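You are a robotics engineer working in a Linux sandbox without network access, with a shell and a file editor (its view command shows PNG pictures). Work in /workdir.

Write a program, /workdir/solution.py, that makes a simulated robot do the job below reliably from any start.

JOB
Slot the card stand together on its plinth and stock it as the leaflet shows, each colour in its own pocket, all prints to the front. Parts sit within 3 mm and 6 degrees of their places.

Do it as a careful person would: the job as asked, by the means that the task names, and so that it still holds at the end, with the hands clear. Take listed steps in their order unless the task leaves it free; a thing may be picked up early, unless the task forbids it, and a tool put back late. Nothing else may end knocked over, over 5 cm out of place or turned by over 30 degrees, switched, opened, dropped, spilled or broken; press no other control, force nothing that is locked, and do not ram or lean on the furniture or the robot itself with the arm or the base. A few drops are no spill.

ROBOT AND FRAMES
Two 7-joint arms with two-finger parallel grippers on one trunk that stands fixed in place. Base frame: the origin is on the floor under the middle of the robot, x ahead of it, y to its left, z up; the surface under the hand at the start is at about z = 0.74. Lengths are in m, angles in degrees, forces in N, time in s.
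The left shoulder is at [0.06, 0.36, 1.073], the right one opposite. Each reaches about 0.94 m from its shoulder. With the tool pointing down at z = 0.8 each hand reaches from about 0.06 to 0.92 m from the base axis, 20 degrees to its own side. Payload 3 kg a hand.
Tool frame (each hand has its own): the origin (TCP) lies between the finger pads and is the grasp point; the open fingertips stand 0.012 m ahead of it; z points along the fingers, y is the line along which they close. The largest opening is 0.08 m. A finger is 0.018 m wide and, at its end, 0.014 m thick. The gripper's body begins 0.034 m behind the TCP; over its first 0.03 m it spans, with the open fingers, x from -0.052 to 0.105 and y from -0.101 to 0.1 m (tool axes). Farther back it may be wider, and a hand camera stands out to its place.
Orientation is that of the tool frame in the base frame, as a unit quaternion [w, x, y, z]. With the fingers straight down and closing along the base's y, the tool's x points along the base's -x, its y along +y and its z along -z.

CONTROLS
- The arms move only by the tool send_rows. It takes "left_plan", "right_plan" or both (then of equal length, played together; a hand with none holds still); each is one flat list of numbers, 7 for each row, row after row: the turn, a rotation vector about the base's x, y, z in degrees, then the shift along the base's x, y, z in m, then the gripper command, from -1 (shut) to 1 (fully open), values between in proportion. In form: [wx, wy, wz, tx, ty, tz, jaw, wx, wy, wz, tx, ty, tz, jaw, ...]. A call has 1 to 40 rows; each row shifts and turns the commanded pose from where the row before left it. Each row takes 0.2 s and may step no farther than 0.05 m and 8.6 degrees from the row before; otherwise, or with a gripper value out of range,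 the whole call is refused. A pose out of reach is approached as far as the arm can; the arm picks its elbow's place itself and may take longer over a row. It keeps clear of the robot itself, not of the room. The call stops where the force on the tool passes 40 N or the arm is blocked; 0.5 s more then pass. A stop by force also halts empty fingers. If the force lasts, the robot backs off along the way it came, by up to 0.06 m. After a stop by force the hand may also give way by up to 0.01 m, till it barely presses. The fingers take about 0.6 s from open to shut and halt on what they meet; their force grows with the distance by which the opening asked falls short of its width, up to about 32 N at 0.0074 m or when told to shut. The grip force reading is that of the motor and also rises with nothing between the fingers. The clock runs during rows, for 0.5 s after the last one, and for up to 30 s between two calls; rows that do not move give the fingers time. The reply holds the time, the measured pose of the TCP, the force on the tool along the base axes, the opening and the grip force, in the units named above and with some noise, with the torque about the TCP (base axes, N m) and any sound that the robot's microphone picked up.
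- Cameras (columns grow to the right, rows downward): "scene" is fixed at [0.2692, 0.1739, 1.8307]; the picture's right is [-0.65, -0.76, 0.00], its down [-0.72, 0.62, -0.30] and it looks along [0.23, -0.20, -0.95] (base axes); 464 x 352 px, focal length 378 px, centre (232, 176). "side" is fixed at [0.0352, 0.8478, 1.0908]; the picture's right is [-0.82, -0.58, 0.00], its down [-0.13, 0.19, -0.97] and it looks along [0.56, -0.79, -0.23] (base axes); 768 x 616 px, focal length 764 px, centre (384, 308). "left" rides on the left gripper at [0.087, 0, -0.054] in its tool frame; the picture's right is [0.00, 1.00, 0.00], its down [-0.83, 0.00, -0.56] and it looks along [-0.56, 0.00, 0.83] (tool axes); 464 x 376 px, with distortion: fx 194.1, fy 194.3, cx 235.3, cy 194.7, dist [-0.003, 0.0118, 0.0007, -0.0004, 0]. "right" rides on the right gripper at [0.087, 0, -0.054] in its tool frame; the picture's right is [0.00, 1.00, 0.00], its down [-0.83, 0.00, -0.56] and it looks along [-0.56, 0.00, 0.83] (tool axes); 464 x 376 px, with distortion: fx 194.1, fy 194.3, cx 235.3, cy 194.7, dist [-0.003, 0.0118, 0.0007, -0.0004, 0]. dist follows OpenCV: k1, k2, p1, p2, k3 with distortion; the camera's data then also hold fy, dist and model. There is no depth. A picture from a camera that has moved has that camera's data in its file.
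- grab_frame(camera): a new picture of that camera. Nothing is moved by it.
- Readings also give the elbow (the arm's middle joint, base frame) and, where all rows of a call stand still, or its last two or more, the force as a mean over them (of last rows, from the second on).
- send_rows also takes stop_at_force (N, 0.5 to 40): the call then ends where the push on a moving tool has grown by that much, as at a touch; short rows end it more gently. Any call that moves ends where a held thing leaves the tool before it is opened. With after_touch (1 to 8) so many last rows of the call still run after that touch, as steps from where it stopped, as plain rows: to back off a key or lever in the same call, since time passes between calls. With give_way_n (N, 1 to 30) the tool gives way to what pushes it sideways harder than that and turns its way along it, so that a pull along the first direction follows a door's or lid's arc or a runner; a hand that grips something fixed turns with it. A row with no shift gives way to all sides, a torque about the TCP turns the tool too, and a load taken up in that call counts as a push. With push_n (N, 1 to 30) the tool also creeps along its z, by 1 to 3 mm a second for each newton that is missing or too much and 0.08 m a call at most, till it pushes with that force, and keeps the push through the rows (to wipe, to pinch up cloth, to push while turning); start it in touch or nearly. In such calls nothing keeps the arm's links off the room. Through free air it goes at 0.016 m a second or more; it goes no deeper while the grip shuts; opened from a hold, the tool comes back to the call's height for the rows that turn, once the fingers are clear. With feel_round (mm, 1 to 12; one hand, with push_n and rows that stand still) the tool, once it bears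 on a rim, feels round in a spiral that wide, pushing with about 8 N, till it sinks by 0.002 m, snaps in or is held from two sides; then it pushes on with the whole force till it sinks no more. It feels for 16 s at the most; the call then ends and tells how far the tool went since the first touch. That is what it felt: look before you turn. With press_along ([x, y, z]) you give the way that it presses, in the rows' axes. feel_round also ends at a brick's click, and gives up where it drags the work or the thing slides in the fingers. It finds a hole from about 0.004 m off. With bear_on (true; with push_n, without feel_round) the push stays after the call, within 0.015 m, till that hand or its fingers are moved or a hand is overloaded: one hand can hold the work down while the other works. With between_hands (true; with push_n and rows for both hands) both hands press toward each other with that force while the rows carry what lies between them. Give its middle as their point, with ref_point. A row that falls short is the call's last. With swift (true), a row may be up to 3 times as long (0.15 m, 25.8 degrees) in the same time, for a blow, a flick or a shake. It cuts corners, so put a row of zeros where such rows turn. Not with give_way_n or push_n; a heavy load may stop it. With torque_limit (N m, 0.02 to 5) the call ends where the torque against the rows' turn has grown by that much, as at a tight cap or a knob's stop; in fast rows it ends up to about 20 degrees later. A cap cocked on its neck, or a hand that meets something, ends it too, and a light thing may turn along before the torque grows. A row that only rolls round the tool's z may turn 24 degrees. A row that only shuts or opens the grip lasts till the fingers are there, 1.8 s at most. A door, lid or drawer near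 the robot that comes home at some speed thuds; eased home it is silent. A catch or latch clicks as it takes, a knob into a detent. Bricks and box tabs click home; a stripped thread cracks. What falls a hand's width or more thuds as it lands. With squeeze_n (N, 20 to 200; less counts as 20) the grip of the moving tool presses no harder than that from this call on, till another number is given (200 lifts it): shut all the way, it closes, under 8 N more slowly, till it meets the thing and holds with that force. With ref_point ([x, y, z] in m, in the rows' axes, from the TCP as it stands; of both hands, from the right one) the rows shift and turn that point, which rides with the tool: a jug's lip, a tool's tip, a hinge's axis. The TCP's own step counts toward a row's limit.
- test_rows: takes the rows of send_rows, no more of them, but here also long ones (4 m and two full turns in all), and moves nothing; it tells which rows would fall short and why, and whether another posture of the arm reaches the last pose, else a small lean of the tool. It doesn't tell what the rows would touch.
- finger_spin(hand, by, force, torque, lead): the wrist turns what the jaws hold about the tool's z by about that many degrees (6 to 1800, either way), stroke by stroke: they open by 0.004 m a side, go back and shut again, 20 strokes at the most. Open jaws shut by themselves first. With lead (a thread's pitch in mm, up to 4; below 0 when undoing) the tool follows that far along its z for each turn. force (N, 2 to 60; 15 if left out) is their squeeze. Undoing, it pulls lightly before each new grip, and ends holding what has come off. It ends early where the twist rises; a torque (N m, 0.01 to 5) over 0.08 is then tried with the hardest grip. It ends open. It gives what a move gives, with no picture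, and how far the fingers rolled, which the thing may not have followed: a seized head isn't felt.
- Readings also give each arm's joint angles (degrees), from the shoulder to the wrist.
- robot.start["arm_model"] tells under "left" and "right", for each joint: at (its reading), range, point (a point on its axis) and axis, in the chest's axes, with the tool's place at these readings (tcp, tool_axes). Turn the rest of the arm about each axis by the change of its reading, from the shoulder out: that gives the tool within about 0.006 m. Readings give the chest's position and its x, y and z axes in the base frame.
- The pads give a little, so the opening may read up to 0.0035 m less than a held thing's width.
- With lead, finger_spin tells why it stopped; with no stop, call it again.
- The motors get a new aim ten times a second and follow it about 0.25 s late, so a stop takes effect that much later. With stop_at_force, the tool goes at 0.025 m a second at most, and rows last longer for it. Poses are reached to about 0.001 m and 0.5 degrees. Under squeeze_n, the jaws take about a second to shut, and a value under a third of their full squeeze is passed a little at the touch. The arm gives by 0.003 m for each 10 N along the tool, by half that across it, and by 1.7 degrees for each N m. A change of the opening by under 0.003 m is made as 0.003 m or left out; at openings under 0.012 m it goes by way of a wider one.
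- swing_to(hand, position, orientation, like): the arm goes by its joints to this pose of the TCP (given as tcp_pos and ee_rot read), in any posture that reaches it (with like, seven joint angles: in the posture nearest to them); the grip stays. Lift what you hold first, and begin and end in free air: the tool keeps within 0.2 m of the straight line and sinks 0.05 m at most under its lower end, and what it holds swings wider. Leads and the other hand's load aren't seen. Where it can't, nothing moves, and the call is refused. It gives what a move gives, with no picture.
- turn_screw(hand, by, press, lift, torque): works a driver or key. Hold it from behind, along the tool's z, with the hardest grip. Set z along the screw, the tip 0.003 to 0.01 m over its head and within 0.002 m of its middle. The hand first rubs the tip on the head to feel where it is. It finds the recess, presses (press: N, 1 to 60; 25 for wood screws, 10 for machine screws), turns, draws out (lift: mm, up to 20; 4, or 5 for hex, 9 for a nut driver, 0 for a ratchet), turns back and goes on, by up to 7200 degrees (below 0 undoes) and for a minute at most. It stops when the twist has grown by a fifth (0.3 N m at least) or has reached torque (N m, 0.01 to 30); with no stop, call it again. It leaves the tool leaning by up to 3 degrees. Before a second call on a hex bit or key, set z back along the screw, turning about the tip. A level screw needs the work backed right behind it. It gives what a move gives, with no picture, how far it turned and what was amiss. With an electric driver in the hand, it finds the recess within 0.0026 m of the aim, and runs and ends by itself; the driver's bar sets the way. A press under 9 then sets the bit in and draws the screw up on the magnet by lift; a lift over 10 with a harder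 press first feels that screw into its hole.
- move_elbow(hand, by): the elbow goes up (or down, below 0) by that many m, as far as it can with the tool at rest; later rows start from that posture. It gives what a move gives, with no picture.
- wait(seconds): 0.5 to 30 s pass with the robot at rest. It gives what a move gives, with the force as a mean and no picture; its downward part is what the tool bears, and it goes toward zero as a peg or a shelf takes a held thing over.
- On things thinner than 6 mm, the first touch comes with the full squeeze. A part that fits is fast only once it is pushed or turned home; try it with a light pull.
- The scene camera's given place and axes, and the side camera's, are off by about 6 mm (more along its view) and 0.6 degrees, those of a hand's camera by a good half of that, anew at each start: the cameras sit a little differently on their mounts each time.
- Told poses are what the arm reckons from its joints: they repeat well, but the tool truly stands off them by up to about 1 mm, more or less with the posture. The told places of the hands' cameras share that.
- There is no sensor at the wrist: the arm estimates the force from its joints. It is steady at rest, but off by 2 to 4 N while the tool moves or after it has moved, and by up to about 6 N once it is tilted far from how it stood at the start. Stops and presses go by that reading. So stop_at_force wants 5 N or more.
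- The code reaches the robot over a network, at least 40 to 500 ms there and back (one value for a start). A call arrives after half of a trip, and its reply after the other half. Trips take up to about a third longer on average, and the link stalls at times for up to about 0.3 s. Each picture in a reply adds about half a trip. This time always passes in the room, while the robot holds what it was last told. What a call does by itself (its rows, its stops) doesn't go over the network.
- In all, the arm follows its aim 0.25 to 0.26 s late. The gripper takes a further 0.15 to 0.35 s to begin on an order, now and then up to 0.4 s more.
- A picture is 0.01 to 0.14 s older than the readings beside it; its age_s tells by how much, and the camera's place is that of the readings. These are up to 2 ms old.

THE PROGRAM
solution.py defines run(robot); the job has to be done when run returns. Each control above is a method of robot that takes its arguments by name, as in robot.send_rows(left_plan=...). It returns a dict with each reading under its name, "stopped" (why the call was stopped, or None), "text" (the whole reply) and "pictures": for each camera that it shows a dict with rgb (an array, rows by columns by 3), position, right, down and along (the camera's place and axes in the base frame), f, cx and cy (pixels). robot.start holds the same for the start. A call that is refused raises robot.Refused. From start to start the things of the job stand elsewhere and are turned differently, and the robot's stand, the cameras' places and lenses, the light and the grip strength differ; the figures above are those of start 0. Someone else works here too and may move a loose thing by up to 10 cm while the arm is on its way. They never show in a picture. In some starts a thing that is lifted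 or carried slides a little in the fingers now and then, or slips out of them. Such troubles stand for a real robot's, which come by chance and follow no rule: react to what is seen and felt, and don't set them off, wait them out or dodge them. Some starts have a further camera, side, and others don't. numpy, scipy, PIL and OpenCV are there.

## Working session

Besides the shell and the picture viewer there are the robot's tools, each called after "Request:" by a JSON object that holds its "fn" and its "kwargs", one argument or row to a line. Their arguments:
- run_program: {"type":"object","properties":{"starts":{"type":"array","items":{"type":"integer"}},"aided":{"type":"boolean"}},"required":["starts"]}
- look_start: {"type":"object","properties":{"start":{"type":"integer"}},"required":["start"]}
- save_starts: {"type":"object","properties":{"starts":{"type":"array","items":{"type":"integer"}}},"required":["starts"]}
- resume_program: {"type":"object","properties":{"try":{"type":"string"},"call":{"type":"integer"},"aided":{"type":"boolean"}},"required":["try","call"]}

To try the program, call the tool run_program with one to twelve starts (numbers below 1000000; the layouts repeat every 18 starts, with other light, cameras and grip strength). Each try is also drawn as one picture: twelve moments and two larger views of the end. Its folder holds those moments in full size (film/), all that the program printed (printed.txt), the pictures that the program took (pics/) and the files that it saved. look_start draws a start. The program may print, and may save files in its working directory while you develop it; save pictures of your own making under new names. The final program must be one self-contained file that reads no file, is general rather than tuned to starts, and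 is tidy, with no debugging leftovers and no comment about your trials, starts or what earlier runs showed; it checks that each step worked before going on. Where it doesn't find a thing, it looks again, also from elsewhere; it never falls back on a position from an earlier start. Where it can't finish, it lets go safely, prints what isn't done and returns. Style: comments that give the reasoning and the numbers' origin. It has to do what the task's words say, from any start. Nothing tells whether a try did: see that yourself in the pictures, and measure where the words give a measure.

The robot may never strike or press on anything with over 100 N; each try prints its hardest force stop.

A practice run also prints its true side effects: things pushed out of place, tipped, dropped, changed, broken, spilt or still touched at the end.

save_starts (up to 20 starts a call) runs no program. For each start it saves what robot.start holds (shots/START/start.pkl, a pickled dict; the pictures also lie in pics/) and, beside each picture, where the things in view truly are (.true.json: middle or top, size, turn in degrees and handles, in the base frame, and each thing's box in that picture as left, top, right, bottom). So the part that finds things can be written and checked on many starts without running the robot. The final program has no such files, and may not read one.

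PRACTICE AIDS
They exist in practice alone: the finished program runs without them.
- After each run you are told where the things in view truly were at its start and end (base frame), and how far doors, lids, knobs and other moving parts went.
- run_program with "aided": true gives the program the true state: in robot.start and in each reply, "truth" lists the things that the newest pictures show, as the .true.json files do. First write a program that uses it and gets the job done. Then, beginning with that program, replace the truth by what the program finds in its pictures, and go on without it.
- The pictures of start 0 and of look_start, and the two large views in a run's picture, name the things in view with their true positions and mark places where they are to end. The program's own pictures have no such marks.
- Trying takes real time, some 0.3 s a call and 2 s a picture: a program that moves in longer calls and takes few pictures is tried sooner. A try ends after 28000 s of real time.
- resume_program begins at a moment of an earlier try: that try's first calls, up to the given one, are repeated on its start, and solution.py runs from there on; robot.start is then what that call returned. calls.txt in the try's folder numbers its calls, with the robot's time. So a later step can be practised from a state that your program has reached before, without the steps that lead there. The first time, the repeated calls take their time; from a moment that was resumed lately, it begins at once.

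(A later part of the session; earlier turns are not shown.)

View /workdir/v/a.png

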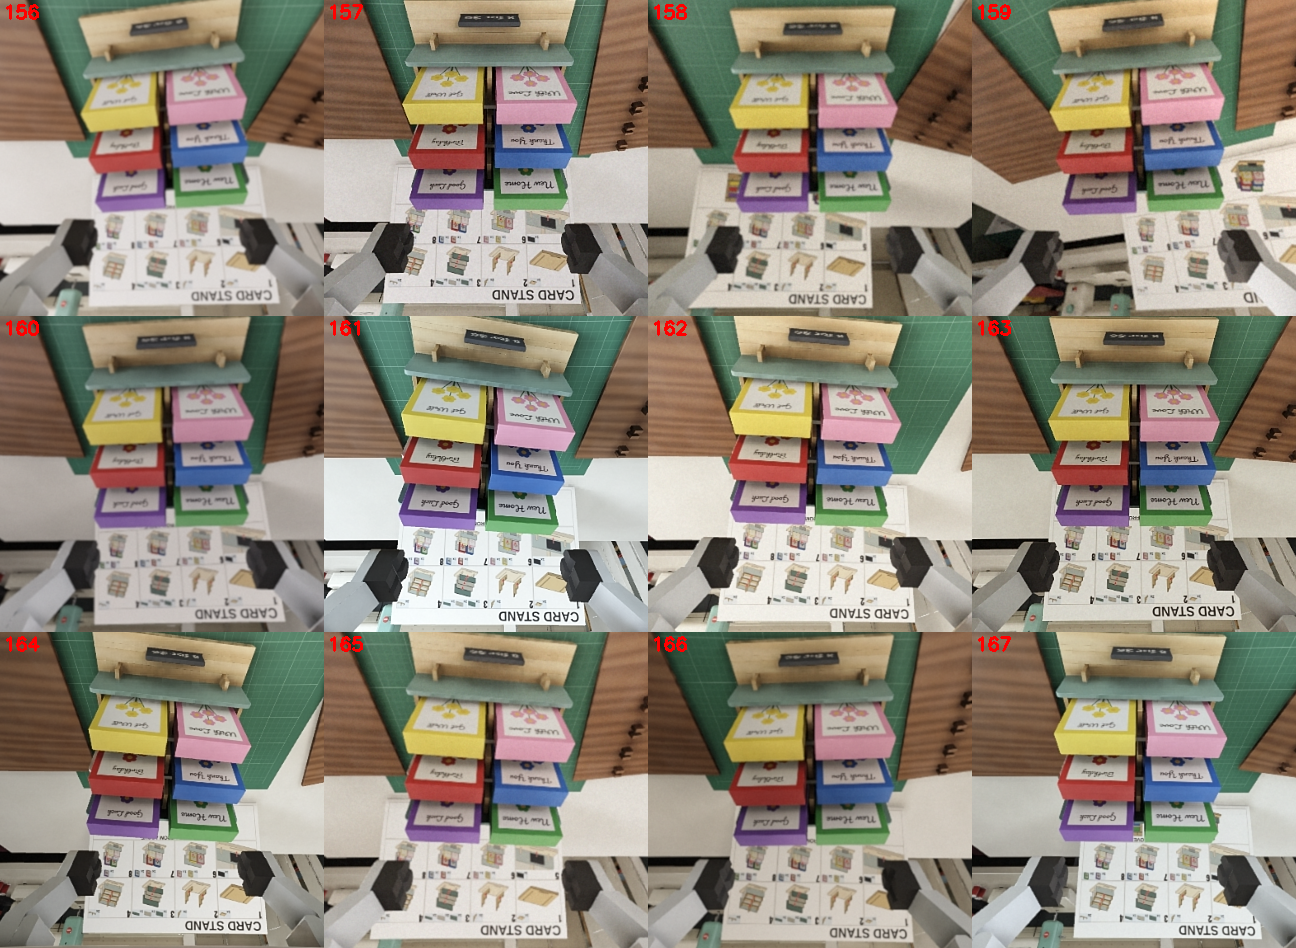

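```bash
cd /workdir && cat src/b_parts.py | tail -0; cat src/c_body.py src/d_sight.py
```

```text
# ---------------------------------------------------------------- the robot's body

DOWN = turn("y", 180)  # fingers down, camera toward the robot
# The hand camera in the tool frame, from the task.
CAMERA = pose([0.087, 0, -0.054], np.c_[[0, 1, 0], [-0.8278, 0, -0.5611], [-0.5611, 0, 0.8278]])
# The gripper in the tool frame: spans from the task, split into the palm with its chamfer,
# the flange, the camera and the camera's rod.
PALM = boxes_mm([[-44, 26, -101, 101, -46, -34], [-52, 32, -101, 101, -112, -42],
                 [-65, 65, -70, 70, -160, -112], [72, 106, -20, 20, -86, -41],
                 [30, 75, -9, 9, -112, -64]])


def finger_boxes(gap):
    """Both fingers at an opening in mm: 18 x 14 mm at the tip, 26 mm thick at the root."""
    g = gap / 2
    one = [[-9, 9, g, g + 14, -8, 12], [-10, 10, g, g + 21, -18, -8], [-11, 11, g + 1, g + 27, -40, -18]]
    return boxes_mm(one + [[a, b, -d, -c, e, f] for a, b, c, d, e, f in one])


class Solids:
    """Oriented boxes in the base frame: middles, axes (columns) and half sizes."""

    def __init__(self, bodies):
        self.middle = np.concatenate([put(T, B.mean(2)) for B, T in bodies])
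        self.axes = np.concatenate([np.tile(T[:3, :3], (len(B), 1, 1)) for B, T in bodies])
        self.half = np.concatenate([(B[:, :, 1] - B[:, :, 0]) / 2 for B, _ in bodies])

    @property
    def corners(self):
        signs = np.array(list(np.ndindex(2, 2, 2))) * 2 - 1
        return self.middle[:, None] + np.einsum("mij,mkj->mki", self.axes, signs * self.half[:, None])

    def to_points(self, points):
        """Distance from points (..., 3) to each box."""
        local = np.einsum("...mi,mij->...mj", points[..., None, :] - self.middle, self.axes)
        return np.linalg.norm(np.maximum(abs(local) - self.half, 0), axis=-1)

    def clearance(self, boxes, poses, far=0.04):
        """For each pose, how far `boxes` stay from these (separating axes; `far` at most)."""
        poses = np.asarray(poses).reshape(-1, 4, 4)
        middles = np.einsum("nij,bj->nbi", poses[:, :3, :3], boxes.mean(2)) + poses[:, None, :3, 3]
        half = (boxes[:, :, 1] - boxes[:, :, 0]) / 2
        n, b, m = np.nonzero(self.to_points(middles) - np.linalg.norm(half, axis=1)[:, None] < far)
        own, other = poses[n, :3, :3].transpose(0, 2, 1), self.axes[m].transpose(0, 2, 1)
        crossed = np.cross(own[:, :, None], other[:, None]).reshape(-1, 9, 3)
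        length = np.linalg.norm(crossed, axis=2, keepdims=True)
        lines = np.concatenate([own, other, np.where(length > 1e-4, crossed / (length + 1e-12), own[:, :1])], 1)
        gap = (abs(lines @ (middles[n, b] - self.middle[m])[..., None])
               - abs(lines @ poses[n, :3, :3]) @ half[b, :, None]
               - abs(lines @ self.axes[m]) @ self.half[m, :, None])
        out = np.full(len(poses), far)
        np.minimum.at(out, n, gap.max((1, 2)))
        return out

    def _crossings(self, points, ends):
        """The shares of the way from the points to the ends at which that enters and leaves each box."""
        start, end = [np.einsum("...mi,mij->...mj", P[..., None, :] - self.middle, self.axes) for P in (points, ends)]
        ray = end - start
        ray[abs(ray) < 1e-9] = 1e-9
        a, b = (-self.half - start) / ray, (self.half - start) / ray
        return np.minimum(a, b).max(2), np.maximum(a, b).min(2)

    def hide(self, points, eye):
        """Which of the points a box hides from the eye."""
        enter, leave = self._crossings(points, eye)
        return ((enter < leave) & (leave > 0) & (enter < 1)).any(1)

    def drops(self, points):
        """How far each point could sink, 1 m at most; a box that it is in does not hold it."""
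        enter, leave = self._crossings(points, points - [0, 0, 1])
        return np.where((enter < leave) & (enter > 0), enter, 1).min(1)


class Kinematics:
    """One arm after robot.start["arm_model"], for stacks of postures (joint angles in rad)."""

    # Balls that cover the links, as (from joint, to joint, share of the way, bulge, radius).
    # The forearm meets the wrist from the side, and so bulges along the sixth joint's axis.
    BALLS = ([(1, 2, s, 0, 0.075) for s in (0, 0.5, 0.75, 1)] + [(3, 3, 0, 0, 0.085)]
             + [(3, 5, s, 0, 0.08) for s in (0.25, 0.45, 0.65, 0.85, 1)]
             + [(3, 5, 0.75, 0.065, 0.06), (3, 5, 1, 0.085, 0.062)])

    def __init__(self, model, chest):
        self.at = np.array(model["at"]) * DEG
        self.low, self.high = np.array(model["range"]).T * DEG
        self.points = put(chest, model["point"])
        axes = np.array(model["axis"]) @ chest[:3, :3].T
        self.axes = axes / np.linalg.norm(axes, axis=1, keepdims=True)
        self.home = chest @ pose(model["tcp"], Rotation.from_matrix(np.array(model["tool_axes"]).T).as_matrix())
        self.cross = np.cross(np.eye(3)[None], self.axes[:, None])
        self.side = np.sign(self.points[0, 1])  # 1 for the left arm, -1 for the right

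    def chain(self, q):
        """Tool poses, and each joint's point and axis."""
        q = np.atleast_2d(q) - self.at
        R, p = np.tile(np.eye(3), (len(q), 1, 1)), np.zeros((len(q), 3))
        points, axes = [], []
        for j, K in enumerate(self.cross):
            points.append(R @ self.points[j] + p)
            axes.append(R @ self.axes[j])
            angle = q[:, j, None, None]
            R = R @ (np.eye(3) + np.sin(angle) * K + (1 - np.cos(angle)) * (K @ K))
            p = points[-1] - R @ self.points[j]
        tool = np.tile(np.eye(4), (len(q), 1, 1))
        tool[:, :3, :3], tool[:, :3, 3] = R @ self.home[:3, :3], R @ self.home[:3, 3] + p
        return tool, np.stack(points, 1), np.stack(axes, 1)

    def balls(self, q):
        """Middles (n, balls, 3) and radii of the links, from the upper arm to the flange."""
        tool, points, axes = self.chain(q)
        middles = [points[:, a] + (points[:, b] - points[:, a]) * share - self.side * bulge * axes[:, 5]
                   for a, b, share, bulge, _ in self.BALLS]
        middles += [tool[:, :3, 3] - tool[:, :3, 2] * back for back in (0.17, 0.225)]
        return np.stack(middles, 1), np.array([ball[-1] for ball in self.BALLS] + [0.06, 0.065])

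    def solve(self, poses, seed=None):
        """Postures for tool poses, and the room (degrees) each leaves to its joint limits,
        which is below 0 where the pose is out of reach. Without a seed the elbow is up."""
        poses = np.asarray(poses).reshape(-1, 4, 4)
        if seed is None:
            q = np.tile(np.array([0, 15, 0, 120, 0, 45, 0]) * DEG, (len(poses), 1))
            wrist = poses[:, :3, 3] - 0.15 * poses[:, :3, 2] - self.points[0]
            q[:, 0] = -self.side * np.arctan2(wrist[:, 1], wrist[:, 0])
            twist = self.chain(q)[0][:, :3, :3].transpose(0, 2, 1) @ poses[:, :3, :3]
            roll = -self.side * np.arctan2(twist[:, 1, 0] - twist[:, 0, 1], twist[:, 0, 0] + twist[:, 1, 1])
            centre = (self.low[6] + self.high[6]) / 2
            q[:, 6] = (roll - centre + np.pi) % (2 * np.pi) + centre - np.pi
        else:
            q = np.broadcast_to(seed, (len(poses), 7)).copy()
        for step in range(24):
            tool, points, axes = self.chain(q)
            error = np.c_[poses[:, :3, 3] - tool[:, :3, 3], 0.3 * Rotation.from_matrix(
                poses[:, :3, :3] @ tool[:, :3, :3].transpose(0, 2, 1)).as_rotvec()]
            J = np.concatenate([np.cross(axes, tool[:, None, :3, 3] - points), 0.3 * axes], 2)
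            back = J @ np.linalg.inv(J.transpose(0, 2, 1) @ J + 2e-4 * np.eye(6))
            # The spare freedom keeps the elbow up and the joints 25 degrees off their limits.
            wish = np.maximum(self.low + 25 * DEG - q, 0) + np.minimum(self.high - 25 * DEG - q, 0)
            wish[:, 2] -= 0.25 * q[:, 2]
            wish *= step < 18 and seed is None
            move = (back @ (error - np.einsum("nj,njk->nk", wish, J))[..., None])[..., 0] + wish
            move *= np.minimum(1, 0.4 / (abs(move).max(1, keepdims=True) + 1e-9))
            q = np.clip(q + move, self.low, self.high)
        room = np.minimum(q - self.low, self.high - q)
        room[:, 3] = np.minimum(room[:, 3], q[:, 3] - 30 * DEG)  # at 27 degrees the arm is stretched
        return q, np.where(np.linalg.norm(error, axis=1) < MM, room.min(1) / DEG, -1)


# ---------------------------------------------------------------- pictures and exact poses

class Link:
    """A pose that rides on a parent (an arm or another link) or stands in the base frame."""

    def __init__(self, local=None, parent=None):
        self.local, self.parent = local, parent

    @property
    def chain(self):
        return (self.parent.chain if self.parent else []) + [self]

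    @property
    def T(self):
        return self.parent.T @ self.local if self.parent else self.local

    def attach(self, parent):
        self.local, self.parent = inv(parent.T) @ self.T if parent else self.T, parent


class Thing(Link):
    berth = None  # where it stood in the rack
    seat = None   # where it belongs on the plinth, once its turn has come
    last = None   # where it was when it was lost from sight
    read = False  # whether its print has shown which way is up

    def __init__(self, name, shape, colour):
        super().__init__()
        self.name, self.shape, self.colour = name, shape, colour


def solids_of(things):
    return Solids([(thing.shape.boxes, thing.T) for thing in things])


# Hue (degrees), saturation and value that each material spans once white is balanced, as measured
# under many lights. The first entry that fits a pixel names it.
KINDS = {"pink": (-58, -4, 0.13, 0.52, 0.22, 2), "red": (-8, 9, 0.4, 1, 0.15, 2),
         "yellow": (45, 68, 0.38, 1, 0.2, 2), "green": (92, 130, 0.26, 1, 0.1, 2),
         "blue": (205, 244, 0.26, 1, 0.08, 2), "purple": (252, 300, 0.22, 1, 0.08, 2),
         "wood": (30, 50, 0.18, 0.62, 0.35, 2), "pale": (28, 66, 0.09, 0.3, 0.6, 2),
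         "brown": (8, 30, 0.1, 1, 0.16, 0.85), "mat": (135, 165, 0.24, 0.7, 0.16, 2),
         "teal": (110, 190, 0.1, 0.24, 0.2, 2), "white": (-60, 300, 0, 0.2, 0.33, 2),
         "dark": (-60, 300, 0, 1, 0, 0.33)}
NAMES = list(KINDS) + ["other", "hidden", "print"]
HIDDEN = NAMES.index("hidden")
PACK_COLOURS = tuple(NAMES[:6])
GLEAM = 118  # the dark sign stays under this grey level even where it gleams; wood and card exceed it
GAMMA = 2.1  # of the cameras' grey levels, near that of sRGB


def white_of(rgb):
    """The colour cast: table, leaflet and fingers make near-white the commonest pale colour."""
    pale = rgb[::3, ::3].reshape(-1, 3)
    pale = pale[(pale.max(1) < 250) & (pale.min(1) > 60)]
    casts, cast = np.log(pale[:, ::2] / pale[:, 1:2]), np.array([0.04, -0.05])
    for radius in (0.2, 0.15, 0.1, 0.06, 0.04, 0.04):
        near = np.linalg.norm(casts - cast, axis=1) < radius
        cast = casts[near].mean(0) if near.any() else cast
    return np.exp([cast[0], 0, cast[1]])


class Mount(Link):
    """What all pictures of a camera share: its error against the told place, and its cast."""

    def __init__(self):
        super().__init__(np.eye(4))
        self.casts = []


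Samples = collections.namedtuple("Samples", "points at normals outline")


def beside(samples, at, normals, reach):
    """Which samples have one of these edge pixels within reach, running the same way."""
    across, along = [np.subtract((samples.at * way).sum(1)[:, None], way @ at.T)
                     for way in (samples.normals, samples.normals[:, ::-1] * [1, -1])]
    return ((abs(across) < reach) & (abs(along) < 2.5) & (abs(samples.normals @ normals.T) > 0.8)).any(1)


class View:
    """One picture, freed of its distortion; `robot` holds the boxes of what moves and hides."""

    def __init__(self, picture, mount, robot):
        # The told centre counts from the picture's corner, OpenCV from the first pixel's middle.
        self.focal = np.array([picture["f"], picture.get("fy", picture["f"])])
        self.centre = np.array([picture["cx"], picture["cy"]]) - 0.5
        K = np.r_[np.c_[np.diag(self.focal), self.centre], [[0, 0, 1]]]
        rgb = np.asarray(picture["rgb"], np.float32)
        self.size = rgb.shape[1::-1]
        maps = cv2.initUndistortRectifyMap(K, np.array(picture.get("dist", [0.0] * 5), float), None, K,
                                           self.size, cv2.CV_32FC1)
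        self.rgb = cv2.remap(rgb, *maps, cv2.INTER_CUBIC, borderMode=cv2.BORDER_REPLICATE).clip(0)
        # The lens blurs light, not grey levels; in those a bright part would look 0.9 pixels too wide.
        self.light = (self.rgb / 255) ** GAMMA
        axes = Rotation.from_matrix(np.c_[picture["right"], picture["down"], picture["along"]])
        # The chain from the base frame to the camera; `stand` can take up an error of the arm.
        self.mount = mount
        self.stand = Link(np.eye(4), mount)
        self.base = Link(inv(pose(picture["position"], axes.as_matrix())), self.stand)
        self.robot = robot
        mount.casts.append(white_of(rgb))
        self.cast = np.median(mount.casts, 0)
        balanced = cv2.GaussianBlur(self.rgb, (0, 0), 0.6) / (255 * self.cast)
        hue, sat, val = cv2.split(cv2.cvtColor(balanced.astype(np.float32), cv2.COLOR_RGB2HSV))
        hue = (hue + 60) % 360 - 60
        fits = [(hue >= a) & (hue <= b) & (sat >= c) & (sat <= d) & (val >= e) & (val <= f)
                for a, b, c, d, e, f in KINDS.values()]
        self.kinds = np.select(fits, range(len(fits)), NAMES.index("other")).astype(np.uint8)
        # Where the mat meets wood, the blur mixes a thin line of the green pack's hue.
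        mat, wood = [cv2.dilate(np.uint8(self.shows(*names)), np.ones((5, 5))) > 0
                     for names in (("mat", "teal"), ("wood", "pale", "brown"))]
        self.kinds[self.shows("green") & mat & wood] = NAMES.index("other")

    def shows(self, *names):
        return np.isin(self.kinds, [NAMES.index(name) for name in names])

    @property
    def eye(self):
        return inv(self.base.T)[:3, 3]

    def pixels(self, points):
        """Where points in the camera's frame are seen."""
        return points[..., :2] / np.maximum(points[..., 2:], 0.01) * self.focal + self.centre

    def project(self, points):
        return self.pixels(put(self.base.T, points))

    def cover(self, solids):
        """Mask of the pixels that these boxes cover, and one pixel more."""
        mask = np.zeros(self.kinds.shape, np.uint8)
        for corners in put(self.base.T, solids.corners):
            if corners[:, 2].max() > 0.02:
                cv2.fillConvexPoly(mask, cv2.convexHull(self.pixels(corners).round().astype(np.int32)), 1)
        return cv2.dilate(mask, np.ones((3, 3))) > 0

    def edge_samples(self, thing, solids):
        """Points on the thing's edges that are in sight, 4 pixels apart."""
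        edges, T, eye = thing.shape.edges, thing.T, self.eye
        ends = self.project(put(T, edges[:, :2]))
        run = ends[:, 1] - ends[:, 0]
        length = np.linalg.norm(run, axis=1)
        facing = (np.einsum("nfi,ni->nf", edges[:, 2:], put(inv(T), eye) - edges[:, 0]) > 0).sum(1)
        counts = np.clip(length / 4 - 0.3, 0, 80).astype(int) * (facing > 0)
        edge = np.repeat(np.arange(len(edges)), counts)
        share = np.concatenate([(np.arange(n) + 0.65) / (n + 0.3) for n in counts])
        points = edges[edge, 0] + (edges[edge, 1] - edges[edge, 0]) * share[:, None]
        outside = put(T, points + edges[edge, 2:].sum(1) * 0.3 * MM)
        at = self.project(outside)
        keep = (at > 8).all(1) & (at < np.array(self.size) - 9).all(1) & (put(self.base.T, outside)[:, 2] > 0.03)
        keep[keep] = ~solids.hide(outside[keep], eye) & ~self.robot.hide(outside[keep], eye)
        edge = edge[keep]
        return Samples(points[keep], at[keep], run[edge, ::-1] * [-1, 1] / length[edge, None], facing[edge] == 1)

    def distinct_samples(self, shown, scene, reach):
        """For each thing shown, the edge points and normals that no other edge runs close beside."""
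        solids = solids_of(scene)
        seen = {thing: self.edge_samples(thing, solids) for thing in shown}
        if any(len(samples.at) for samples in seen.values()):
            seen.update({thing: self.edge_samples(thing, solids) for thing in scene if thing not in seen})
        for thing in shown:
            own, others = seen[thing], [samples for other, samples in seen.items() if other is not thing]
            # Of a thing's own edges its outline is the clearer, so only a crease gives way to that.
            doubtful = ~own.outline & beside(own, own.at[own.outline], own.normals[own.outline], max(3, reach + 1))
            if others:
                doubtful |= beside(own, np.concatenate([samples.at for samples in others]),
                                   np.concatenate([samples.normals for samples in others]), min(3, reach + 1))
            if not doubtful.all():
                yield thing, own.points[~doubtful], own.normals[~doubtful]

    def find_edges(self, at, normals, reach):
        """The sharpest change of colour within reach across each pixel place, and a weight."""
        steps = np.arange(-reach - 1, reach + 1.01, 0.25)
        grid = (at[:, None, None] + normals[:, None, None] * steps[:, None]
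                + (normals[:, ::-1] * [1, -1])[:, None, None] * np.linspace(-2, 2, 5)[:, None, None])
        grid = grid.reshape(len(at), -1, 2).astype(np.float32)
        light = cv2.remap(self.light, grid, None, cv2.INTER_CUBIC).reshape(len(at), 5, -1, 3).mean(1)
        # Back to grey levels, by one factor for each profile, which leaves its shape as it is.
        profile = light * 255 / GAMMA / light.mean(1, keepdims=True).clip(0.002) ** (1 - 1 / GAMMA)
        slope, steps = np.linalg.norm(profile[:, 6:] - profile[:, :-6], axis=2), steps[4:-4]
        before, here, after = slope[:, :-2], slope[:, 1:-1], slope[:, 2:]
        merit = here * (here >= before) * (here > after) * np.exp(-0.5 * (steps / (0.7 * reach)) ** 2)
        best = np.arange(len(at)), merit.argmax(1)
        bend = before[best] - 2 * here[best] + after[best] - 1e-9
        offset = steps[best[1]] + 0.125 * np.clip((before[best] - after[best]) / bend, -1, 1)
        # Grain gives slopes of up to about 6 grey levels; from 30 on an edge is certain.
        return at + normals * offset[:, None], np.clip((here[best] - 6) / 24, 0, 1) * (merit[best] > 0)


def spread(mm, degrees):
    """How far a pose may be off: one number or three for the shifts, and so for the turns."""
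    return np.r_[np.broadcast_to(mm, 3) * MM, np.broadcast_to(degrees, 3) * DEG] + 1e-7


def fit(views, shown, free, scene, reaches=(4, 3, 2, 1.5, 1.5)):
    """Moves the links in `free` (each with its spread) until the edges of the things `shown` lie
    on edges in the views; `scene` lists all that can hide them. Returns for each shown thing the
    share of its edge samples that found an edge, and their number."""
    column = {link: 6 * i for i, link in enumerate(free)}
    guess = [inv(link.local) for link in free]
    stiffness = np.concatenate(list(free.values())) ** -2
    for reach in reaches:
        marks = [(view, thing, points, normals, *view.find_edges(view.project(put(thing.T, points)), normals, reach))
                 for view in views for thing, points, normals in view.distinct_samples(shown, scene, reach)]
        for _ in range(3):
            H = np.diag(stiffness)
            pull = stiffness * np.concatenate([to_twist(G @ link.local) for G, link in zip(guess, free)])
            tally = {thing: np.zeros(2) for thing in shown}
            for view, thing, points, normals, found, weights in marks:
                chain, stages = view.base.chain + thing.chain, []
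                for link in chain[::-1]:
                    stages.insert(0, points)
                    points = put(link.local, points)
                miss = ((view.pixels(points) - found) * normals).sum(1)
                scaled = normals * view.focal / points[:, 2:]
                lever = np.c_[scaled, -(scaled * points[:, :2]).sum(1) / points[:, 2]]
                J = np.zeros((len(points), len(pull)))
                for link, stage in zip(chain, stages):
                    lever = lever @ link.local[:3, :3]
                    if link in column:
                        J[:, column[link]:column[link] + 6] = np.c_[lever, np.cross(stage, lever)]
                # Neighbouring samples share their errors, so each counts as good to 0.7 pixels.
                trust = weights / (1 + (miss / (0.3 * reach)) ** 2) / 0.7 ** 2
                H += J.T @ (J * trust[:, None])
                pull += J.T @ (trust * miss)
                tally[thing] += ((weights > 0.1) & (abs(miss) < 1)).sum(), len(miss)
            for link, move in zip(free, np.linalg.solve(H, -pull).reshape(-1, 6)):
                link.local = link.local @ from_twist(move)
    return {thing: (good / max(count, 1), count) for thing, (good, count) in tally.items()}


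def share_of(sights):
    """The share of all their edge samples that fits of several things bore out."""
    return sum(share * count for share, count in sights) / max(sum(count for _, count in sights), 1)
```

```bash
cd /workdir && cat src/e_find.py
```

```text
# ---------------------------------------------------------------- finding things by their colours

def merits(*wanted, worth=1.0, **special):
    """What a pixel of each kind says for a surface of the wanted kinds. The ground speaks against
    it; the colour of some other thing says nothing, since that thing may stand in front."""
    table = dict.fromkeys(NAMES, 0.0)
    table.update(white=-1, pale=-0.7, brown=-1, mat=-1, other=-0.5, dark=-0.3)
    if "brown" in wanted or "white" in wanted:
        table.update(wood=-0.3)
    if "wood" in wanted or "white" in wanted:
        table.update(pale=worth / 2)  # overexposed wood, or white in warm light
    table.update(dict.fromkeys(wanted, worth), **special)
    return tuple(table.values())


def only(kind, worth=1.0):
    return tuple(worth * (name == kind) for name in NAMES)


class Pattern:
    """Surface points with their area normals, and the merits that hold at each. `strokes` cut edges
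    into bits: their middles, their runs and the normals of the two faces that meet there."""

    def __init__(self, *patches, strokes=None):
        self.strokes = strokes
        self.points = np.concatenate([p for p, _, _ in patches]).astype(np.float32)
        self.normals = np.concatenate([n for _, n, _ in patches]).astype(np.float32)
        self.tables = tuple(dict.fromkeys(table for _, _, table in patches))
        self.layer = np.concatenate([np.full(len(p), self.tables.index(table)) for p, _, table in patches])


def pattern_of(thing, pitch):
    points, normals = thing.shape.skin(pitch)
    strokes = np.float32([(a + (b - a) * (i + 0.5) / count, (b - a) / count, *faces)
                          for a, b, *faces in thing.shape.edges
                          for count in [round(np.linalg.norm(b - a) / (pitch * MM))] for i in range(count)])
    if thing.colour == "white":  # the table is white too, so it counts in full only on darker ground
        return Pattern((points, normals, merits("white", worth=0.2, print=1)), strokes=strokes)
    if thing.shape is SIGN:  # shadows are dark too, but do not end where it does
        margin = Shape([[-46, 46, -1, 1, -11, 55]], [[-39, 39, -1, 1, -4, 48]]).skin(pitch)
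        return Pattern((points, normals, merits("dark", white=-0.5)), (*margin, only("dark", -0.7)), strokes=strokes)
    if thing.shape is not PACK:
        return Pattern((points, normals, merits(thing.colour)), strokes=strokes)
    # The label is 64 x 86 mm, white with flowers in the pack's colour. White counts for it only
    # where the colour frames it ("print"), or the table would be taken for a label.
    front = normals[:, 1] < 0
    label = front & (abs(points[:, 0]) < 32 * MM) & (abs(points[:, 2]) < 43 * MM)
    tables = (merits(thing.colour, print=-0.2), merits(thing.colour, print=0.6, white=-0.5, pale=-0.4),
              merits(thing.colour, worth=0.5, print=1, white=-0.1, pale=-0.1, brown=-0.6))
    return Pattern(*[(points[part], normals[part], table)
                     for part, table in zip((~front, front & ~label, label), tables)], strokes=strokes)


def flat_patch(boxes, pitch, table, cut=()):
    """The face y = 0 of boxes on the leaflet, given as [x0, x1, z0, z1] in mm."""
    points, normals = Shape(*[[[a, b, 0, 1, c, d] for a, b, c, d in rows] for rows in (boxes, cut)]).skin(pitch)
    front = normals[:, 1] < 0
    return points[front], normals[front], table


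def leaflet_pattern():
    """The bottom row of the leaflet: the finished stand on the left, the map on the right."""
    plan, cells, stand = [63, 141, 11, 80], [70, 133, 29, 69], [-122, -82, 22, 68]
    return Pattern(flat_patch([plan], 7, merits("wood", worth=2), [cells]),
                   flat_patch([cells], 7, merits(*PACK_COLOURS, worth=3)),
                   flat_patch([stand], 10, merits(*PACK_COLOURS, "wood", "teal", "dark", "mat", "brown")),
                   flat_patch([[-200, 200, 5, 90]], 16, merits("white", worth=0.3), [plan, [-140, -65, 5, 90]]))


def rack_pattern(parts):
    """The base's bare rim, and the top 20 mm of each part, which its neighbours do not hide."""
    points, normals = RACK.skin(16)
    rim = (normals[:, 2] > 0) & ((abs(points[:, 0]) > 0.1) | (points[:, 1] < -0.1))
    patches = [(points[rim], normals[rim], merits("brown"))]
    for part in parts:
        points, normals = part.shape.skin(20)
        top = points[:, 2] > part.shape.high[2] - (60 if part.shape is CHEEK else 20) * MM
        patches.append((put(part.local, points[top]), normals[top] @ part.local[:3, :3].T, merits(part.colour)))
    return Pattern(*patches)


class Evidence:
    """Views in which the robot and the things already known no longer count."""

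    def __init__(self, views, known=(), colour=None):
        self.views, self.kinds, self.maps = views, [], {}
        for view in views:
            kinds, robot = view.kinds.copy(), view.cover(view.robot)
            dark = self._dark_patches(view) if colour == "dark" else np.zeros_like(robot)
            kinds[view.shows("dark") & (colour == "dark")] = NAMES.index("other")
            kinds[dark] = NAMES.index("dark")
            # The sign may lie on the plinth or lean on the front board; on all else, dark is shadow.
            order = {PLINTH: 0, BOARDS[0]: 2, SIGN: 3}
            for thing in sorted(known, key=lambda thing: order.get(thing.shape, 1)):
                covered = view.cover(Solids([(thing.shape.hull, thing.T)]))
                own = view.shows(thing.colour, "white", "pale", "other", "dark") | (thing.shape is LEAFLET)
                kinds[covered & own] = HIDDEN
                if thing.shape in (PLINTH, BOARDS[0]):
                    kinds[covered & dark] = NAMES.index("dark")
            if colour in PACK_COLOURS:
                framed = self._framed((kinds == NAMES.index(colour)) & ~robot)
                kinds[framed & ~view.shows(*PACK_COLOURS, "mat")] = NAMES.index("print")
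            elif colour == "white":
                framed = self._framed(view.shows("mat")) | self._framed(view.shows("brown"))
                kinds[framed & view.shows("white", "pale") & (kinds != HIDDEN)] = NAMES.index("print")
            kinds[robot] = HIDDEN
            self.kinds.append(kinds)

    @staticmethod
    def _dark_patches(view):
        """Dark areas that could be the sign: no thin shadows, and nothing far wider than it ever looks."""
        def tidied(mask, operation, size):
            return cv2.morphologyEx(np.uint8(mask), operation, np.ones((size, size))) > 0

        dark = view.shows("dark", "white") & (view.rgb.max(2) < GLEAM)
        dark = tidied(tidied(dark, cv2.MORPH_OPEN, 3), cv2.MORPH_CLOSE, 7)  # that fills the lettering in
        count, patches = cv2.connectedComponents(np.uint8(dark))
        return dark & (np.bincount(patches.ravel(), minlength=count) < 6000)[patches]

    @staticmethod
    def _framed(mask):
        """The convex hulls of the mask's patches, with gaps of up to 6 pixels bridged."""
        framed = np.zeros(mask.shape, np.uint8)
        count, patches = cv2.connectedComponents(cv2.dilate(np.uint8(mask), np.ones((7, 7))))
        for i in np.nonzero(np.bincount(patches[mask], minlength=count) > 40)[0]:
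            cv2.fillConvexPoly(framed, cv2.convexHull(cv2.findNonZero(np.uint8(mask & (patches == i)))), 1)
        return framed > 0

    def match(self, pattern, poses, blur):
        """For each pose, the area (m2) that bears the pattern out, less the area against it."""
        key = pattern.tables, blur
        if key not in self.maps:
            self.maps.clear()  # they are large, so only the latest are kept
            self.maps[key] = [np.stack([cv2.GaussianBlur(np.float32(table)[kinds], (0, 0), blur)
                                        for table in pattern.tables]) for kinds in self.kinds]
        gain = np.zeros(len(poses))
        for view, layers in zip(self.views, self.maps[key]):
            C = (view.base.T @ poses).astype(np.float32)
            points = C[:, :3, :3] @ pattern.points.T + C[:, :3, 3:]
            facing = -((C[:, :3, :3] @ pattern.normals.T) * points).sum(1) / np.sqrt((points ** 2).sum(1))
            depth = np.maximum(points[:, 2], 0.01)
            u, v = [(points[:, a] / depth * view.focal[a] + view.centre[a] + 0.5).astype(np.int32) for a in (0, 1)]
            inside = (u >= 0) & (u < view.size[0]) & (v >= 0) & (v < view.size[1]) & (facing > 0)
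            gain += (layers[pattern.layer, v * inside, u * inside] * facing * inside).sum(1)
        return gain

    def share(self, pattern, T):
        """Of the area that says something, the net share for the pattern. Under 1 cm2 a view says
        little: that much is shadow round a part on ground of its own colour."""
        either = copy.copy(pattern)
        either.tables = tuple(tuple(map(abs, table)) for table in pattern.tables)
        area = max(self.match(either, T[None], 0.7)[0], 1e-4 * len(self.views))
        return self.match(pattern, T[None], 0.7)[0] / area

    def likely_places(self, colours, region, height, count):
        """Places in the region ((x0, x1), (y0, y1)) where most views show one of the colours."""
        lattice = np.insert(grid(region, 0.015), 2, height, axis=2)
        places = lattice.reshape(-1, 3)
        heat, sights = np.zeros(len(places)), np.full(len(places), 1.5)  # one view alone proves little
        for view, kinds in zip(self.views, self.kinds):
            masks = np.stack([np.isin(kinds, [NAMES.index(c) for c in colours]), kinds != HIDDEN], 2)
            found = cv2.remap(cv2.GaussianBlur(np.float32(masks), (0, 0), 7),
                              np.float32(view.project(lattice)), None, cv2.INTER_NEAREST)
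            heat += np.sqrt(found[..., 0].ravel())
            sights += found[..., 1].ravel()
        return places[np.argsort(-heat / sights)[:count]]

    def climb(self, pattern, poses, wander, blurs, keep, loose=None, ceiling=0):
        """The best few of the poses, each moved by trial and error to where it matches best.
        `wander` is the spread of the first trials, about the base axes. A `loose` shape rests
        with its lowest corner between the table and the ceiling (m) over it."""
        random = np.random.default_rng(0)
        for blur in blurs:
            gain = np.concatenate([self.match(pattern, poses[i:i + 1000], blur) for i in range(0, len(poses), 1000)])
            poses = poses[np.argsort(-gain)[:keep]]
            for shrink in (1, 0.8, 0.6, 0.5):
                moves = from_twist(random.normal(size=(len(poses), 16, 6)) * wander * shrink * blur / blurs[0]
                                   * (random.random((len(poses), 16, 6)) < 0.6) * (np.arange(16) > 0)[:, None])
                trials = np.repeat(poses[:, None], 16, 1)
                trials[..., :3, :3] = moves[..., :3, :3] @ trials[..., :3, :3]
                trials[..., :3, 3] += moves[..., :3, 3]
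                if loose:
                    foot = (trials[..., 2, :3] @ loose.corners.T).min(-1) + trials[..., 2, 3] - TABLE
                    trials[..., 2, 3] += np.clip(foot, 0, ceiling) - foot
                gain = self.match(pattern, trials.reshape(-1, 4, 4), blur).reshape(-1, 16)
                poses = trials[np.arange(len(poses)), gain.argmax(1)]
            keep = max(keep // 2, 2)
        return poses[np.argsort(-gain.max(1))]


class Outlines(Evidence):
    """Evidence for a part on ground of its own colour: edges that nothing known accounts for count too."""

    WAYS = 8  # directions that are told apart

    def __init__(self, views, known, colour):
        super().__init__(views, known, colour)
        self.distances, self.fields = [], {}
        for view in views:
            grey = cv2.GaussianBlur(np.log(view.rgb.mean(2) + 10), (0, 0), 0.8)
            dx, dy = [np.int16(125 * cv2.Sobel(grey, cv2.CV_32F, *order)) for order in ((1, 0), (0, 1))]
            # Wood grain stays under 3 % of brightness a pixel, the shade along a part's edge does not.
            edges = (cv2.Canny(dx, dy, 18, 30, L2gradient=True) > 0) & ~view.cover(view.robot)
            own = [view.edge_samples(thing, solids_of(known)) for thing in known]
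            at, normals = np.concatenate([s.at for s in own]), np.concatenate([s.normals for s in own])
            layers = []
            for way in np.arange(self.WAYS) * np.pi / self.WAYS:
                layer = np.uint8(edges & (abs(np.sin(np.arctan2(dy, dx) - way)) < 0.35))
                for u, v in at[abs(normals @ [np.cos(way), np.sin(way)]) > 0.8]:
                    cv2.circle(layer, (round(u), round(v)), 3, 0, -1)
                layers.append(cv2.distanceTransform(1 - layer, cv2.DIST_L2, 3))
            self.distances.append(layers)

    def match(self, pattern, poses, blur):
        """An edge that is borne out counts as a band 12 mm wide, less what is usual round there."""
        if blur not in self.fields:
            near = np.exp(-(np.array(self.distances) / (1.3 * blur)) ** 2)
            self.fields = {blur: near - [[cv2.GaussianBlur(layer, (0, 0), 15) for layer in layers] for layers in near]}
        gain = super().match(pattern, poses, blur)
        for view, field in zip(self.views, self.fields[blur]):
            C = (view.base.T @ poses).astype(np.float32)
            points, runs, *faces = C[:, :3, :3] @ pattern.strokes.transpose(1, 2, 0)[:, None]
            points += C[:, :3, 3:]
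            slope = points[:, :2] / np.maximum(points[:, 2:], 0.01)
            u, v = [(slope[:, a] * view.focal[a] + view.centre[a] + 0.5).astype(np.int32) for a in (0, 1)]
            du, dv = (runs[:, :2] - slope * runs[:, 2:]).transpose(1, 0, 2)
            way = np.round(np.arctan2(du, -dv) / np.pi * self.WAYS).astype(int) % self.WAYS
            seen = (u >= 0) & (u < view.size[0]) & (v >= 0) & (v < view.size[1]) & ((faces * points).sum(2) < 0).any(0)
            gain += (field[way, v * seen, u * seen] * seen * np.hypot(du, dv)).sum(1) * 12 * MM
        return gain


def grid(region, pitch):
    return np.stack(np.meshgrid(*[np.arange(a, b, pitch) for a, b in region]), -1)


def every_way(places, rests, yaws):
    """Poses for all places, ways to rest (poses over a place on the ground) and yaws."""
    turned = np.array([turn("z", yaw) @ rest for rest in rests for yaw in yaws])
    poses = np.tile(turned, (len(places), 1, 1, 1))
    poses[..., :2, 3] += places[:, None, :2]
    poses[..., 2, 3] += TABLE
    return poses.reshape(-1, 4, 4)


def resting(shape, *turns):
    """The shape, turned in these ways, on the ground with its middle over the origin."""
    out = []
    for T in turns:
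        corners = put(T, shape.corners)
        out.append(pose(-np.r_[put(T, shape.middle)[:2], corners[:, 2].min()]) @ T)
    return out


class Scene:
    """All things of the job, with their poses as far as they are known."""

    REGION = ((0.2, 0.92), (-0.66, 0.62))  # the table within the arms' reach

    def __init__(self):
        self.plinth = Thing("plinth", PLINTH, "wood")
        self.leaflet = Thing("leaflet", LEAFLET, "white")
< truncated lines 263-304 >
...3], 0.02).reshape(-1, 2), resting(base.shape, np.eye(4)),
                           heading(before) + np.arange(-36, 37, 12))
        rough = Evidence(views, self.known(*family)).climb(
            Pattern(*patches), starts, spread((8, 8, 0), (0, 0, 5)), (5, 2.5, 1.2), 8)[0]
        trials = [(0.55, before)]
        # A fit may take one rim of a 5 mm edge for the other, so it is begun from either side too.
        for base.local in (before, rough, rough @ shift(y=4), rough @ shift(y=-4)):
            sight = fit(views, family, {base: spread((8, 8, 0), (0, 0, 4))}, self.known(), (6, 4, 3, 2, 1.5))
            trials.append((share_of(sight.values()), base.local))
        base.local = max(trials, key=lambda trial: trial[0])[1]
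        return base.local is not before

    def find_leaflet(self, views):
        evidence, pattern = Evidence(views, self.known(self.leaflet)), leaflet_pattern()
        # It stands on a ledge 4 mm high; the starts have the map's middle over their place.
        lean = turn("x", -30)
        rest = pose(-put(lean, np.array([102, 0, 45]) * MM) * [1, 1, 0] + [0, 0, 4 * MM]) @ lean
        places = evidence.likely_places(PACK_COLOURS + ("wood",), ((0.55, 1.05), (-0.6, 0.5)), TABLE + 0.043, 400)
        starts = every_way(places, [rest], (-110, -90, -70))
        for _ in range(4):
            best = evidence.climb(pattern, starts, spread((6, 6, 0), (0, 0, 2.5)), (3, 2, 1, 0.7), 12)[0]
            colours = self._map_colours(evidence, best).sum(0)
            # A pack that stands there looks much like the map, but has one colour only.
            if evidence.share(pattern, best) > 0.5 and (colours > 0.03 * colours.sum()).sum() >= 4:
                self.leaflet.local = best
                return True
            starts = starts[np.linalg.norm(starts[:, :2, 3] - best[:2, 3], axis=1) > 0.05]
        return False

    @staticmethod
    def _map_colours(evidence, leaflet):
        """How much of each pack colour (columns) shows in each of the map's cells (rows)."""
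        areas = np.zeros((6, 6))
        for (i, (x, z)), (j, colour) in itertools.product(enumerate(MAP_CELLS), enumerate(PACK_COLOURS)):
            cell = Pattern(flat_patch([[x - 11, x + 11, z - 3, z + 3]], 3, only(colour)))
            areas[i, j] = evidence.match(cell, leaflet[None], 0.7)[0]
        return areas

    def read_map(self, views):
        """The packs in the order of the map's cells, or None if the views leave a doubt."""
        areas = self._map_colours(Evidence(views, self.known(self.leaflet)), self.leaflet.T)
        order = areas.argmax(1)
        clear = len(set(order)) == 6 and (areas.max(1) > 0.6 * areas.sum(1)).all()
        return [self.packs[j] for j in order] if clear else None

    def find_rack(self, views):
        evidence, rack = Evidence(views, self.known(self.rack, *self.racked)), self.rack
        for part, y in zip(self.racked, RACK_Y):  # the cheeks' tall ends are to the right
            part.berth = shift(0, y, 8) @ turn("z", -90 * (part.shape is CHEEK))
            part.parent, part.local = rack, part.berth
        pattern = rack_pattern(self.racked)
        # Floor and carpet share its colours, so every place is tried.
        starts = every_way(grid(self.REGION, 0.025).reshape(-1, 2), resting(RACK, np.eye(4)), range(-150, -29, 15))
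        rack.local = evidence.climb(pattern, starts, spread((10, 10, 0), (0, 0, 5)), (5, 3, 1.5, 0.7), 16)[0]
        shown = [rack, *self.racked]
        sight = fit(views, shown, {rack: spread((5, 5, 1), (0, 0, 2))}, self.known(), (4, 3, 2, 1.5))
        found = np.median([share for share, _ in sight.values()]) > 0.5
        if not found:
            for thing in shown:
                thing.local, thing.parent = None, None
        return found

    def find_tray(self, views):
        evidence, pattern = Evidence(views, self.known(self.tray)), pattern_of(self.tray, 22)
        # The floor is brown too, so the search keeps to where the shelves and packs lie.
        middle = np.median([thing.T[:2, 3] for thing in self.shelves + self.packs if thing.local is not None], 0)
        places = evidence.likely_places(["brown"], middle[:, None] + [-0.15, 0.15], TABLE + 0.008, 150)
        starts = every_way(places, resting(TRAY, np.eye(4)), range(-180, 0, 30))
        self.tray.local = evidence.climb(pattern, starts, spread((15, 15, 0), (0, 0, 6)), (6, 3, 1.5), 8)[0]
        fit(views, [self.tray], {self.tray: spread((10, 10, 0), (0, 0, 3))}, self.known(), (8, 5, 3, 2))

    def find_table(self, views):
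        """The outline round all wide areas that most views show white, or green for the mat."""
        lattice = np.insert(grid(self.REGION, 0.015), 2, TABLE, axis=2)
        bare, counts = [NAMES.index(name) for name in ("white", "pale", "mat")], 0
        for view, kinds in zip(views, Evidence(views, self.known()).kinds):
            masks = np.float32(np.stack([np.isin(kinds, bare), kinds != HIDDEN], 2))
            counts += cv2.remap(masks, np.float32(view.project(lattice)), None, cv2.INTER_NEAREST)
        # It takes three views at the least, and patches of 0.075 m each way.
        top = cv2.morphologyEx(np.uint8(counts[..., 0] >= 0.75 * (counts[..., 1] + 1)), cv2.MORPH_OPEN,
                               np.ones((5, 5)), borderValue=0)
        bases = [put(base.T, base.shape.corners) for base in (self.tray, self.rack, self.plinth)]
        self.table = cv2.convexHull(np.float32(np.concatenate([lattice[top > 0], *bases])[:, :2]))

    def on_table(self, points):
        """How far inside the table's outline the points lie."""
        return np.array([cv2.pointPolygonTest(self.table, (x, y), True) for x, y, _ in points.tolist()])

    def on_tray(self, points):
        """How far inside the tray's edge the points lie."""
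        return np.min(TRAY.high[:2] - abs(put(inv(self.tray.T), points)[..., :2]), -1)

    def find_loose(self, thing, views, region=REGION, heights=(0.02, 0.06)):
        """Looks for a part that stands, leans or lies in the region, with its middle near one of
        these heights over the table; says whether it is there."""
        others, before = self.known(thing, self.tray, self.rack), (thing.local, thing.parent)
        colours = [thing.colour, "print"][thing.colour == "white":]
        for _ in range(3):
            evidence = Evidence(views, others, thing.colour)
            places = [evidence.likely_places(colours, region, TABLE + height, 35 + 215 * (thing.shape is SIGN))
                      for height in heights]  # much is as dark as the sign
            edges = self._place(thing, evidence, places, (4, 3), 24)
            # In its true pose a part bears out well over half of its area and of its edges.
            if evidence.share(pattern_of(thing, 7), thing.T) > 0.4 and edges > 0.5:
                return True
            others.append(copy.copy(thing))  # something else of that colour: look past it
        thing.local, thing.parent = before
        return False

    def find_outline(self, thing, views, region, heights):
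        """The same for a part that colour does not set off from what it has fallen on."""
        count = 500 if thing.colour == "white" else 250  # on a white table, no place is likelier than another
        places = [Evidence(views, (), thing.colour).likely_places([thing.colour], region, TABLE + height, count)
                  for height in heights]
        evidence = Outlines(views, self.known(thing, self.tray, self.rack), thing.colour)
        found = self._place(thing, evidence, places, (6, 4, 2.5), 150) > 0.7 and self.colour_fits(thing, views)
        if not found:
            thing.local = None
        return found

    def _place(self, thing, evidence, places, blurs, keep):
        """Gives a part the pose that matches best, from starts with its middle near the places, which
        come in sets of one height each. Returns the share of its edges that is then borne out."""
        shape, middle, starts = thing.shape, pose(thing.shape.middle), []
        along, across = "yx" if shape is CHEEK else "xy"
        turns = [turn(along, lean) for lean in (0, 90, -90)] + [turn("y", 90)] * (shape is PACK)
        if thing in self.racked:  # a flat part may also lean, or lie with one end propped up
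            turns += [turn(along, lean) for lean in (30, -30, 60, -60)]
            turns += [turn(across, 28) @ turn(along, lean) for lean in (90, -90)]
        rests = resting(shape, *turns)
        ceiling = places[-1][0, 2] - TABLE - 0.044
        for level in places:
            starts.append(every_way(level, rests, range(0, 360, 20)))
            starts[-1][:, 2, 3] += np.clip(level[0, 2] - (starts[-1] @ middle)[:, 2, 3], 4 * MM, ceiling - 8 * MM)
        rough = evidence.climb(pattern_of(thing, 16), np.concatenate(starts), spread((7, 7, 3), (5, 5, 9)), blurs, keep,
                               shape, ceiling)[:6]
        both_ways = np.concatenate([rough, rough @ middle @ turn("z", 180) @ inv(middle)])
        thing.parent, thing.local = None, evidence.climb(pattern_of(thing, 7), both_ways, spread(2.5, 3), (2, 1.3, 0.7),
                                                         6, shape, ceiling)[0]
        edges, count = fit(evidence.views, [thing], {thing: spread(4, 5)}, self.known(), (3, 2, 1.5, 1.5))[thing]
        beyond = self.table is not None and self.on_table(put(thing.T, [shape.middle]))[0] < -0.12
        return edges * (count > 25 and not beyond)

    def colour_fits(self, thing, views):
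        """Edges alone can be found in wood grain too; this asks whether the colour is there."""
        if thing.shape is SIGN:
            return self._darkness(thing, views) > (0.6 if thing.parent else 0.3)  # lying, it mirrors the lamps
        evidence = Evidence(views, self.known(thing, self.tray, self.rack), thing.colour)
        return evidence.share(pattern_of(thing, 7), thing.T) > -0.3

    def read_print(self, pack, views):
        """Turns a pack's frame so that its print is on the right face and the right way up,
        as far as the views show that."""
        if self._label(pack, views, 12.2) > self._label(pack, views, -12.2):
            pack.local, pack.read = pack.local @ turn("z", 180), False
        top, bottom = [self._writing(pack, views, end) for end in (1, -1)]
        if not pack.read and abs(top - bottom) > 0.028 and max(top, bottom) >= 0.05:
            pack.local, pack.read = pack.local @ turn("y", 180 * (bottom > top)), True

    def orient(self, part, views):
        """Turns the frame of the sign or a board, whose outline is the same any way round, so that
        its price or its notches are where they show. Of equally good ways it takes the one nearest
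        to how the part stood before."""
        if part.shape is SIGN:
            faces = [[[x, -2.7, z + up] for up in (0, 11) for z in (26, 29) for x in range(-26, 27, 2)]]
        else:
            faces = [[[side * x, y, z] for x in (CHEEK_X, CHEEK_X - 10) for side in (1, -1) for z in (2, 4, 6, 8)]
                     for y in (-2.7, 2.7)]
        before, middle, trials = part.local, pose(part.shape.middle), []
        earlier = part.T if part.last is None else part.last
        for flip in [np.eye(4)] + [turn(axis, 180) for axis in "xyz"]:
            part.local = before @ middle @ flip @ inv(middle)
            alike = (part.T * earlier)[:3, :3].sum(0) @ [0.005, 0, 0.01]
            trials.append((self._contrast(part, faces, views) + alike, part.local))
        part.local = max(trials, key=lambda trial: trial[0])[1]

    def _contrast(self, part, faces, views):
        """How much the first half of a face's marks differs from the second. The price makes that
        0.3 or more, and a plain face under 0.1; unseen counts as 0.15."""
        found = []
        for marks, view in itertools.product(faces, views):
            colours, seen, sharpness = self._colours(part, marks, view)
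            both = seen.reshape(2, -1).all(0)
            if sharpness > 0.3 and both.mean() > 0.4:
                first, second = colours.reshape(2, -1, 3)[:, both].mean(1)
                found.append(abs(first - second).sum() / (first + second).sum())
        return max(found, default=0.15)

    def _colours(self, thing, marks, view):
        """The colours at marks (mm) on a part's front or back, which of them are in sight, and how
        many pixels a mm makes there, as the mean of both ways across the face."""
        marks = np.array(marks) * MM
        sight = put(inv(thing.T), view.eye) - marks.mean(0)
        facing = max(sight[1] * np.sign(marks[0, 1]), 0) / np.linalg.norm(sight)
        marks = put(thing.T, marks)
        at, hidden = view.project(marks), solids_of(self.known(thing)).hide(marks, view.eye)
        seen = (at > 2).all(1) & (at < np.array(view.size) - 3).all(1) & ~hidden & ~view.robot.hide(marks, view.eye)
        colours = cv2.remap(view.rgb, np.float32(at[None]), None, cv2.INTER_LINEAR)[0] / view.cast + 1
        return colours, seen, view.focal[0] * MM / np.linalg.norm(sight) * np.sqrt(facing)

    def _darkness(self, sign, views):
        """The share of the sign's faces in sight that is dark."""
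        dark = []
        for y, view in itertools.product((-2.7, 2.7), views):
            marks = [[x, y, z] for x in range(-30, 31, 6) for z in range(4, 41, 4)]
            colours, seen, sharpness = self._colours(sign, marks, view)
            dark += list(colours[seen & (sharpness > 0.25)].max(1) < GLEAM)
        return sum(dark) / max(len(dark), 1)

    def _label(self, pack, views, y):
        """How much the views speak for a label on this face. Paleness is the least of red, green and
        blue over the greatest. Plain pink can be as pale as a label in shade, but not paler in some
        places than in others: both together make 0.9 at most on plain card, and 1 or more on a label."""
        marks, votes = [[x, y, z] for x in range(-35, 36, 5) for z in range(-45, 46, 6)], 0
        for colours, seen, sharpness in (self._colours(pack, marks, view) for view in views):
            if seen.mean() >= 0.25 and sharpness > 0.35:
                pale, deep = np.percentile(colours[seen].min(1) / colours[seen].max(1), (75, 5))
                votes += np.clip(pale + (pale - deep) - 0.95, -0.1, 0.1) * sharpness ** 2
        return votes

    def _writing(self, pack, views, end):
        """How much darker the label is 34 mm from its middle than just above and below. The greeting
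        makes that 0.08 to 0.3 at the top; beside the stems it is 0.02 at most. Unseen counts as 0.05."""
        marks = [[x, -12.2, end * z] for z in (25.5, 32.5, 35, 40.5) for x in np.r_[-18:-8:1.5, 9:19:1.5]]
        best = 0.55, 0.05
        for colours, seen, sharpness in (self._colours(pack, marks, view) for view in views):
            if seen.all() and sharpness > best[0]:
                rows = colours.reshape(4, -1).mean(1)
                best = sharpness, 1 - rows[1:3].sum() / rows[::3].sum()
        return best[1]
```

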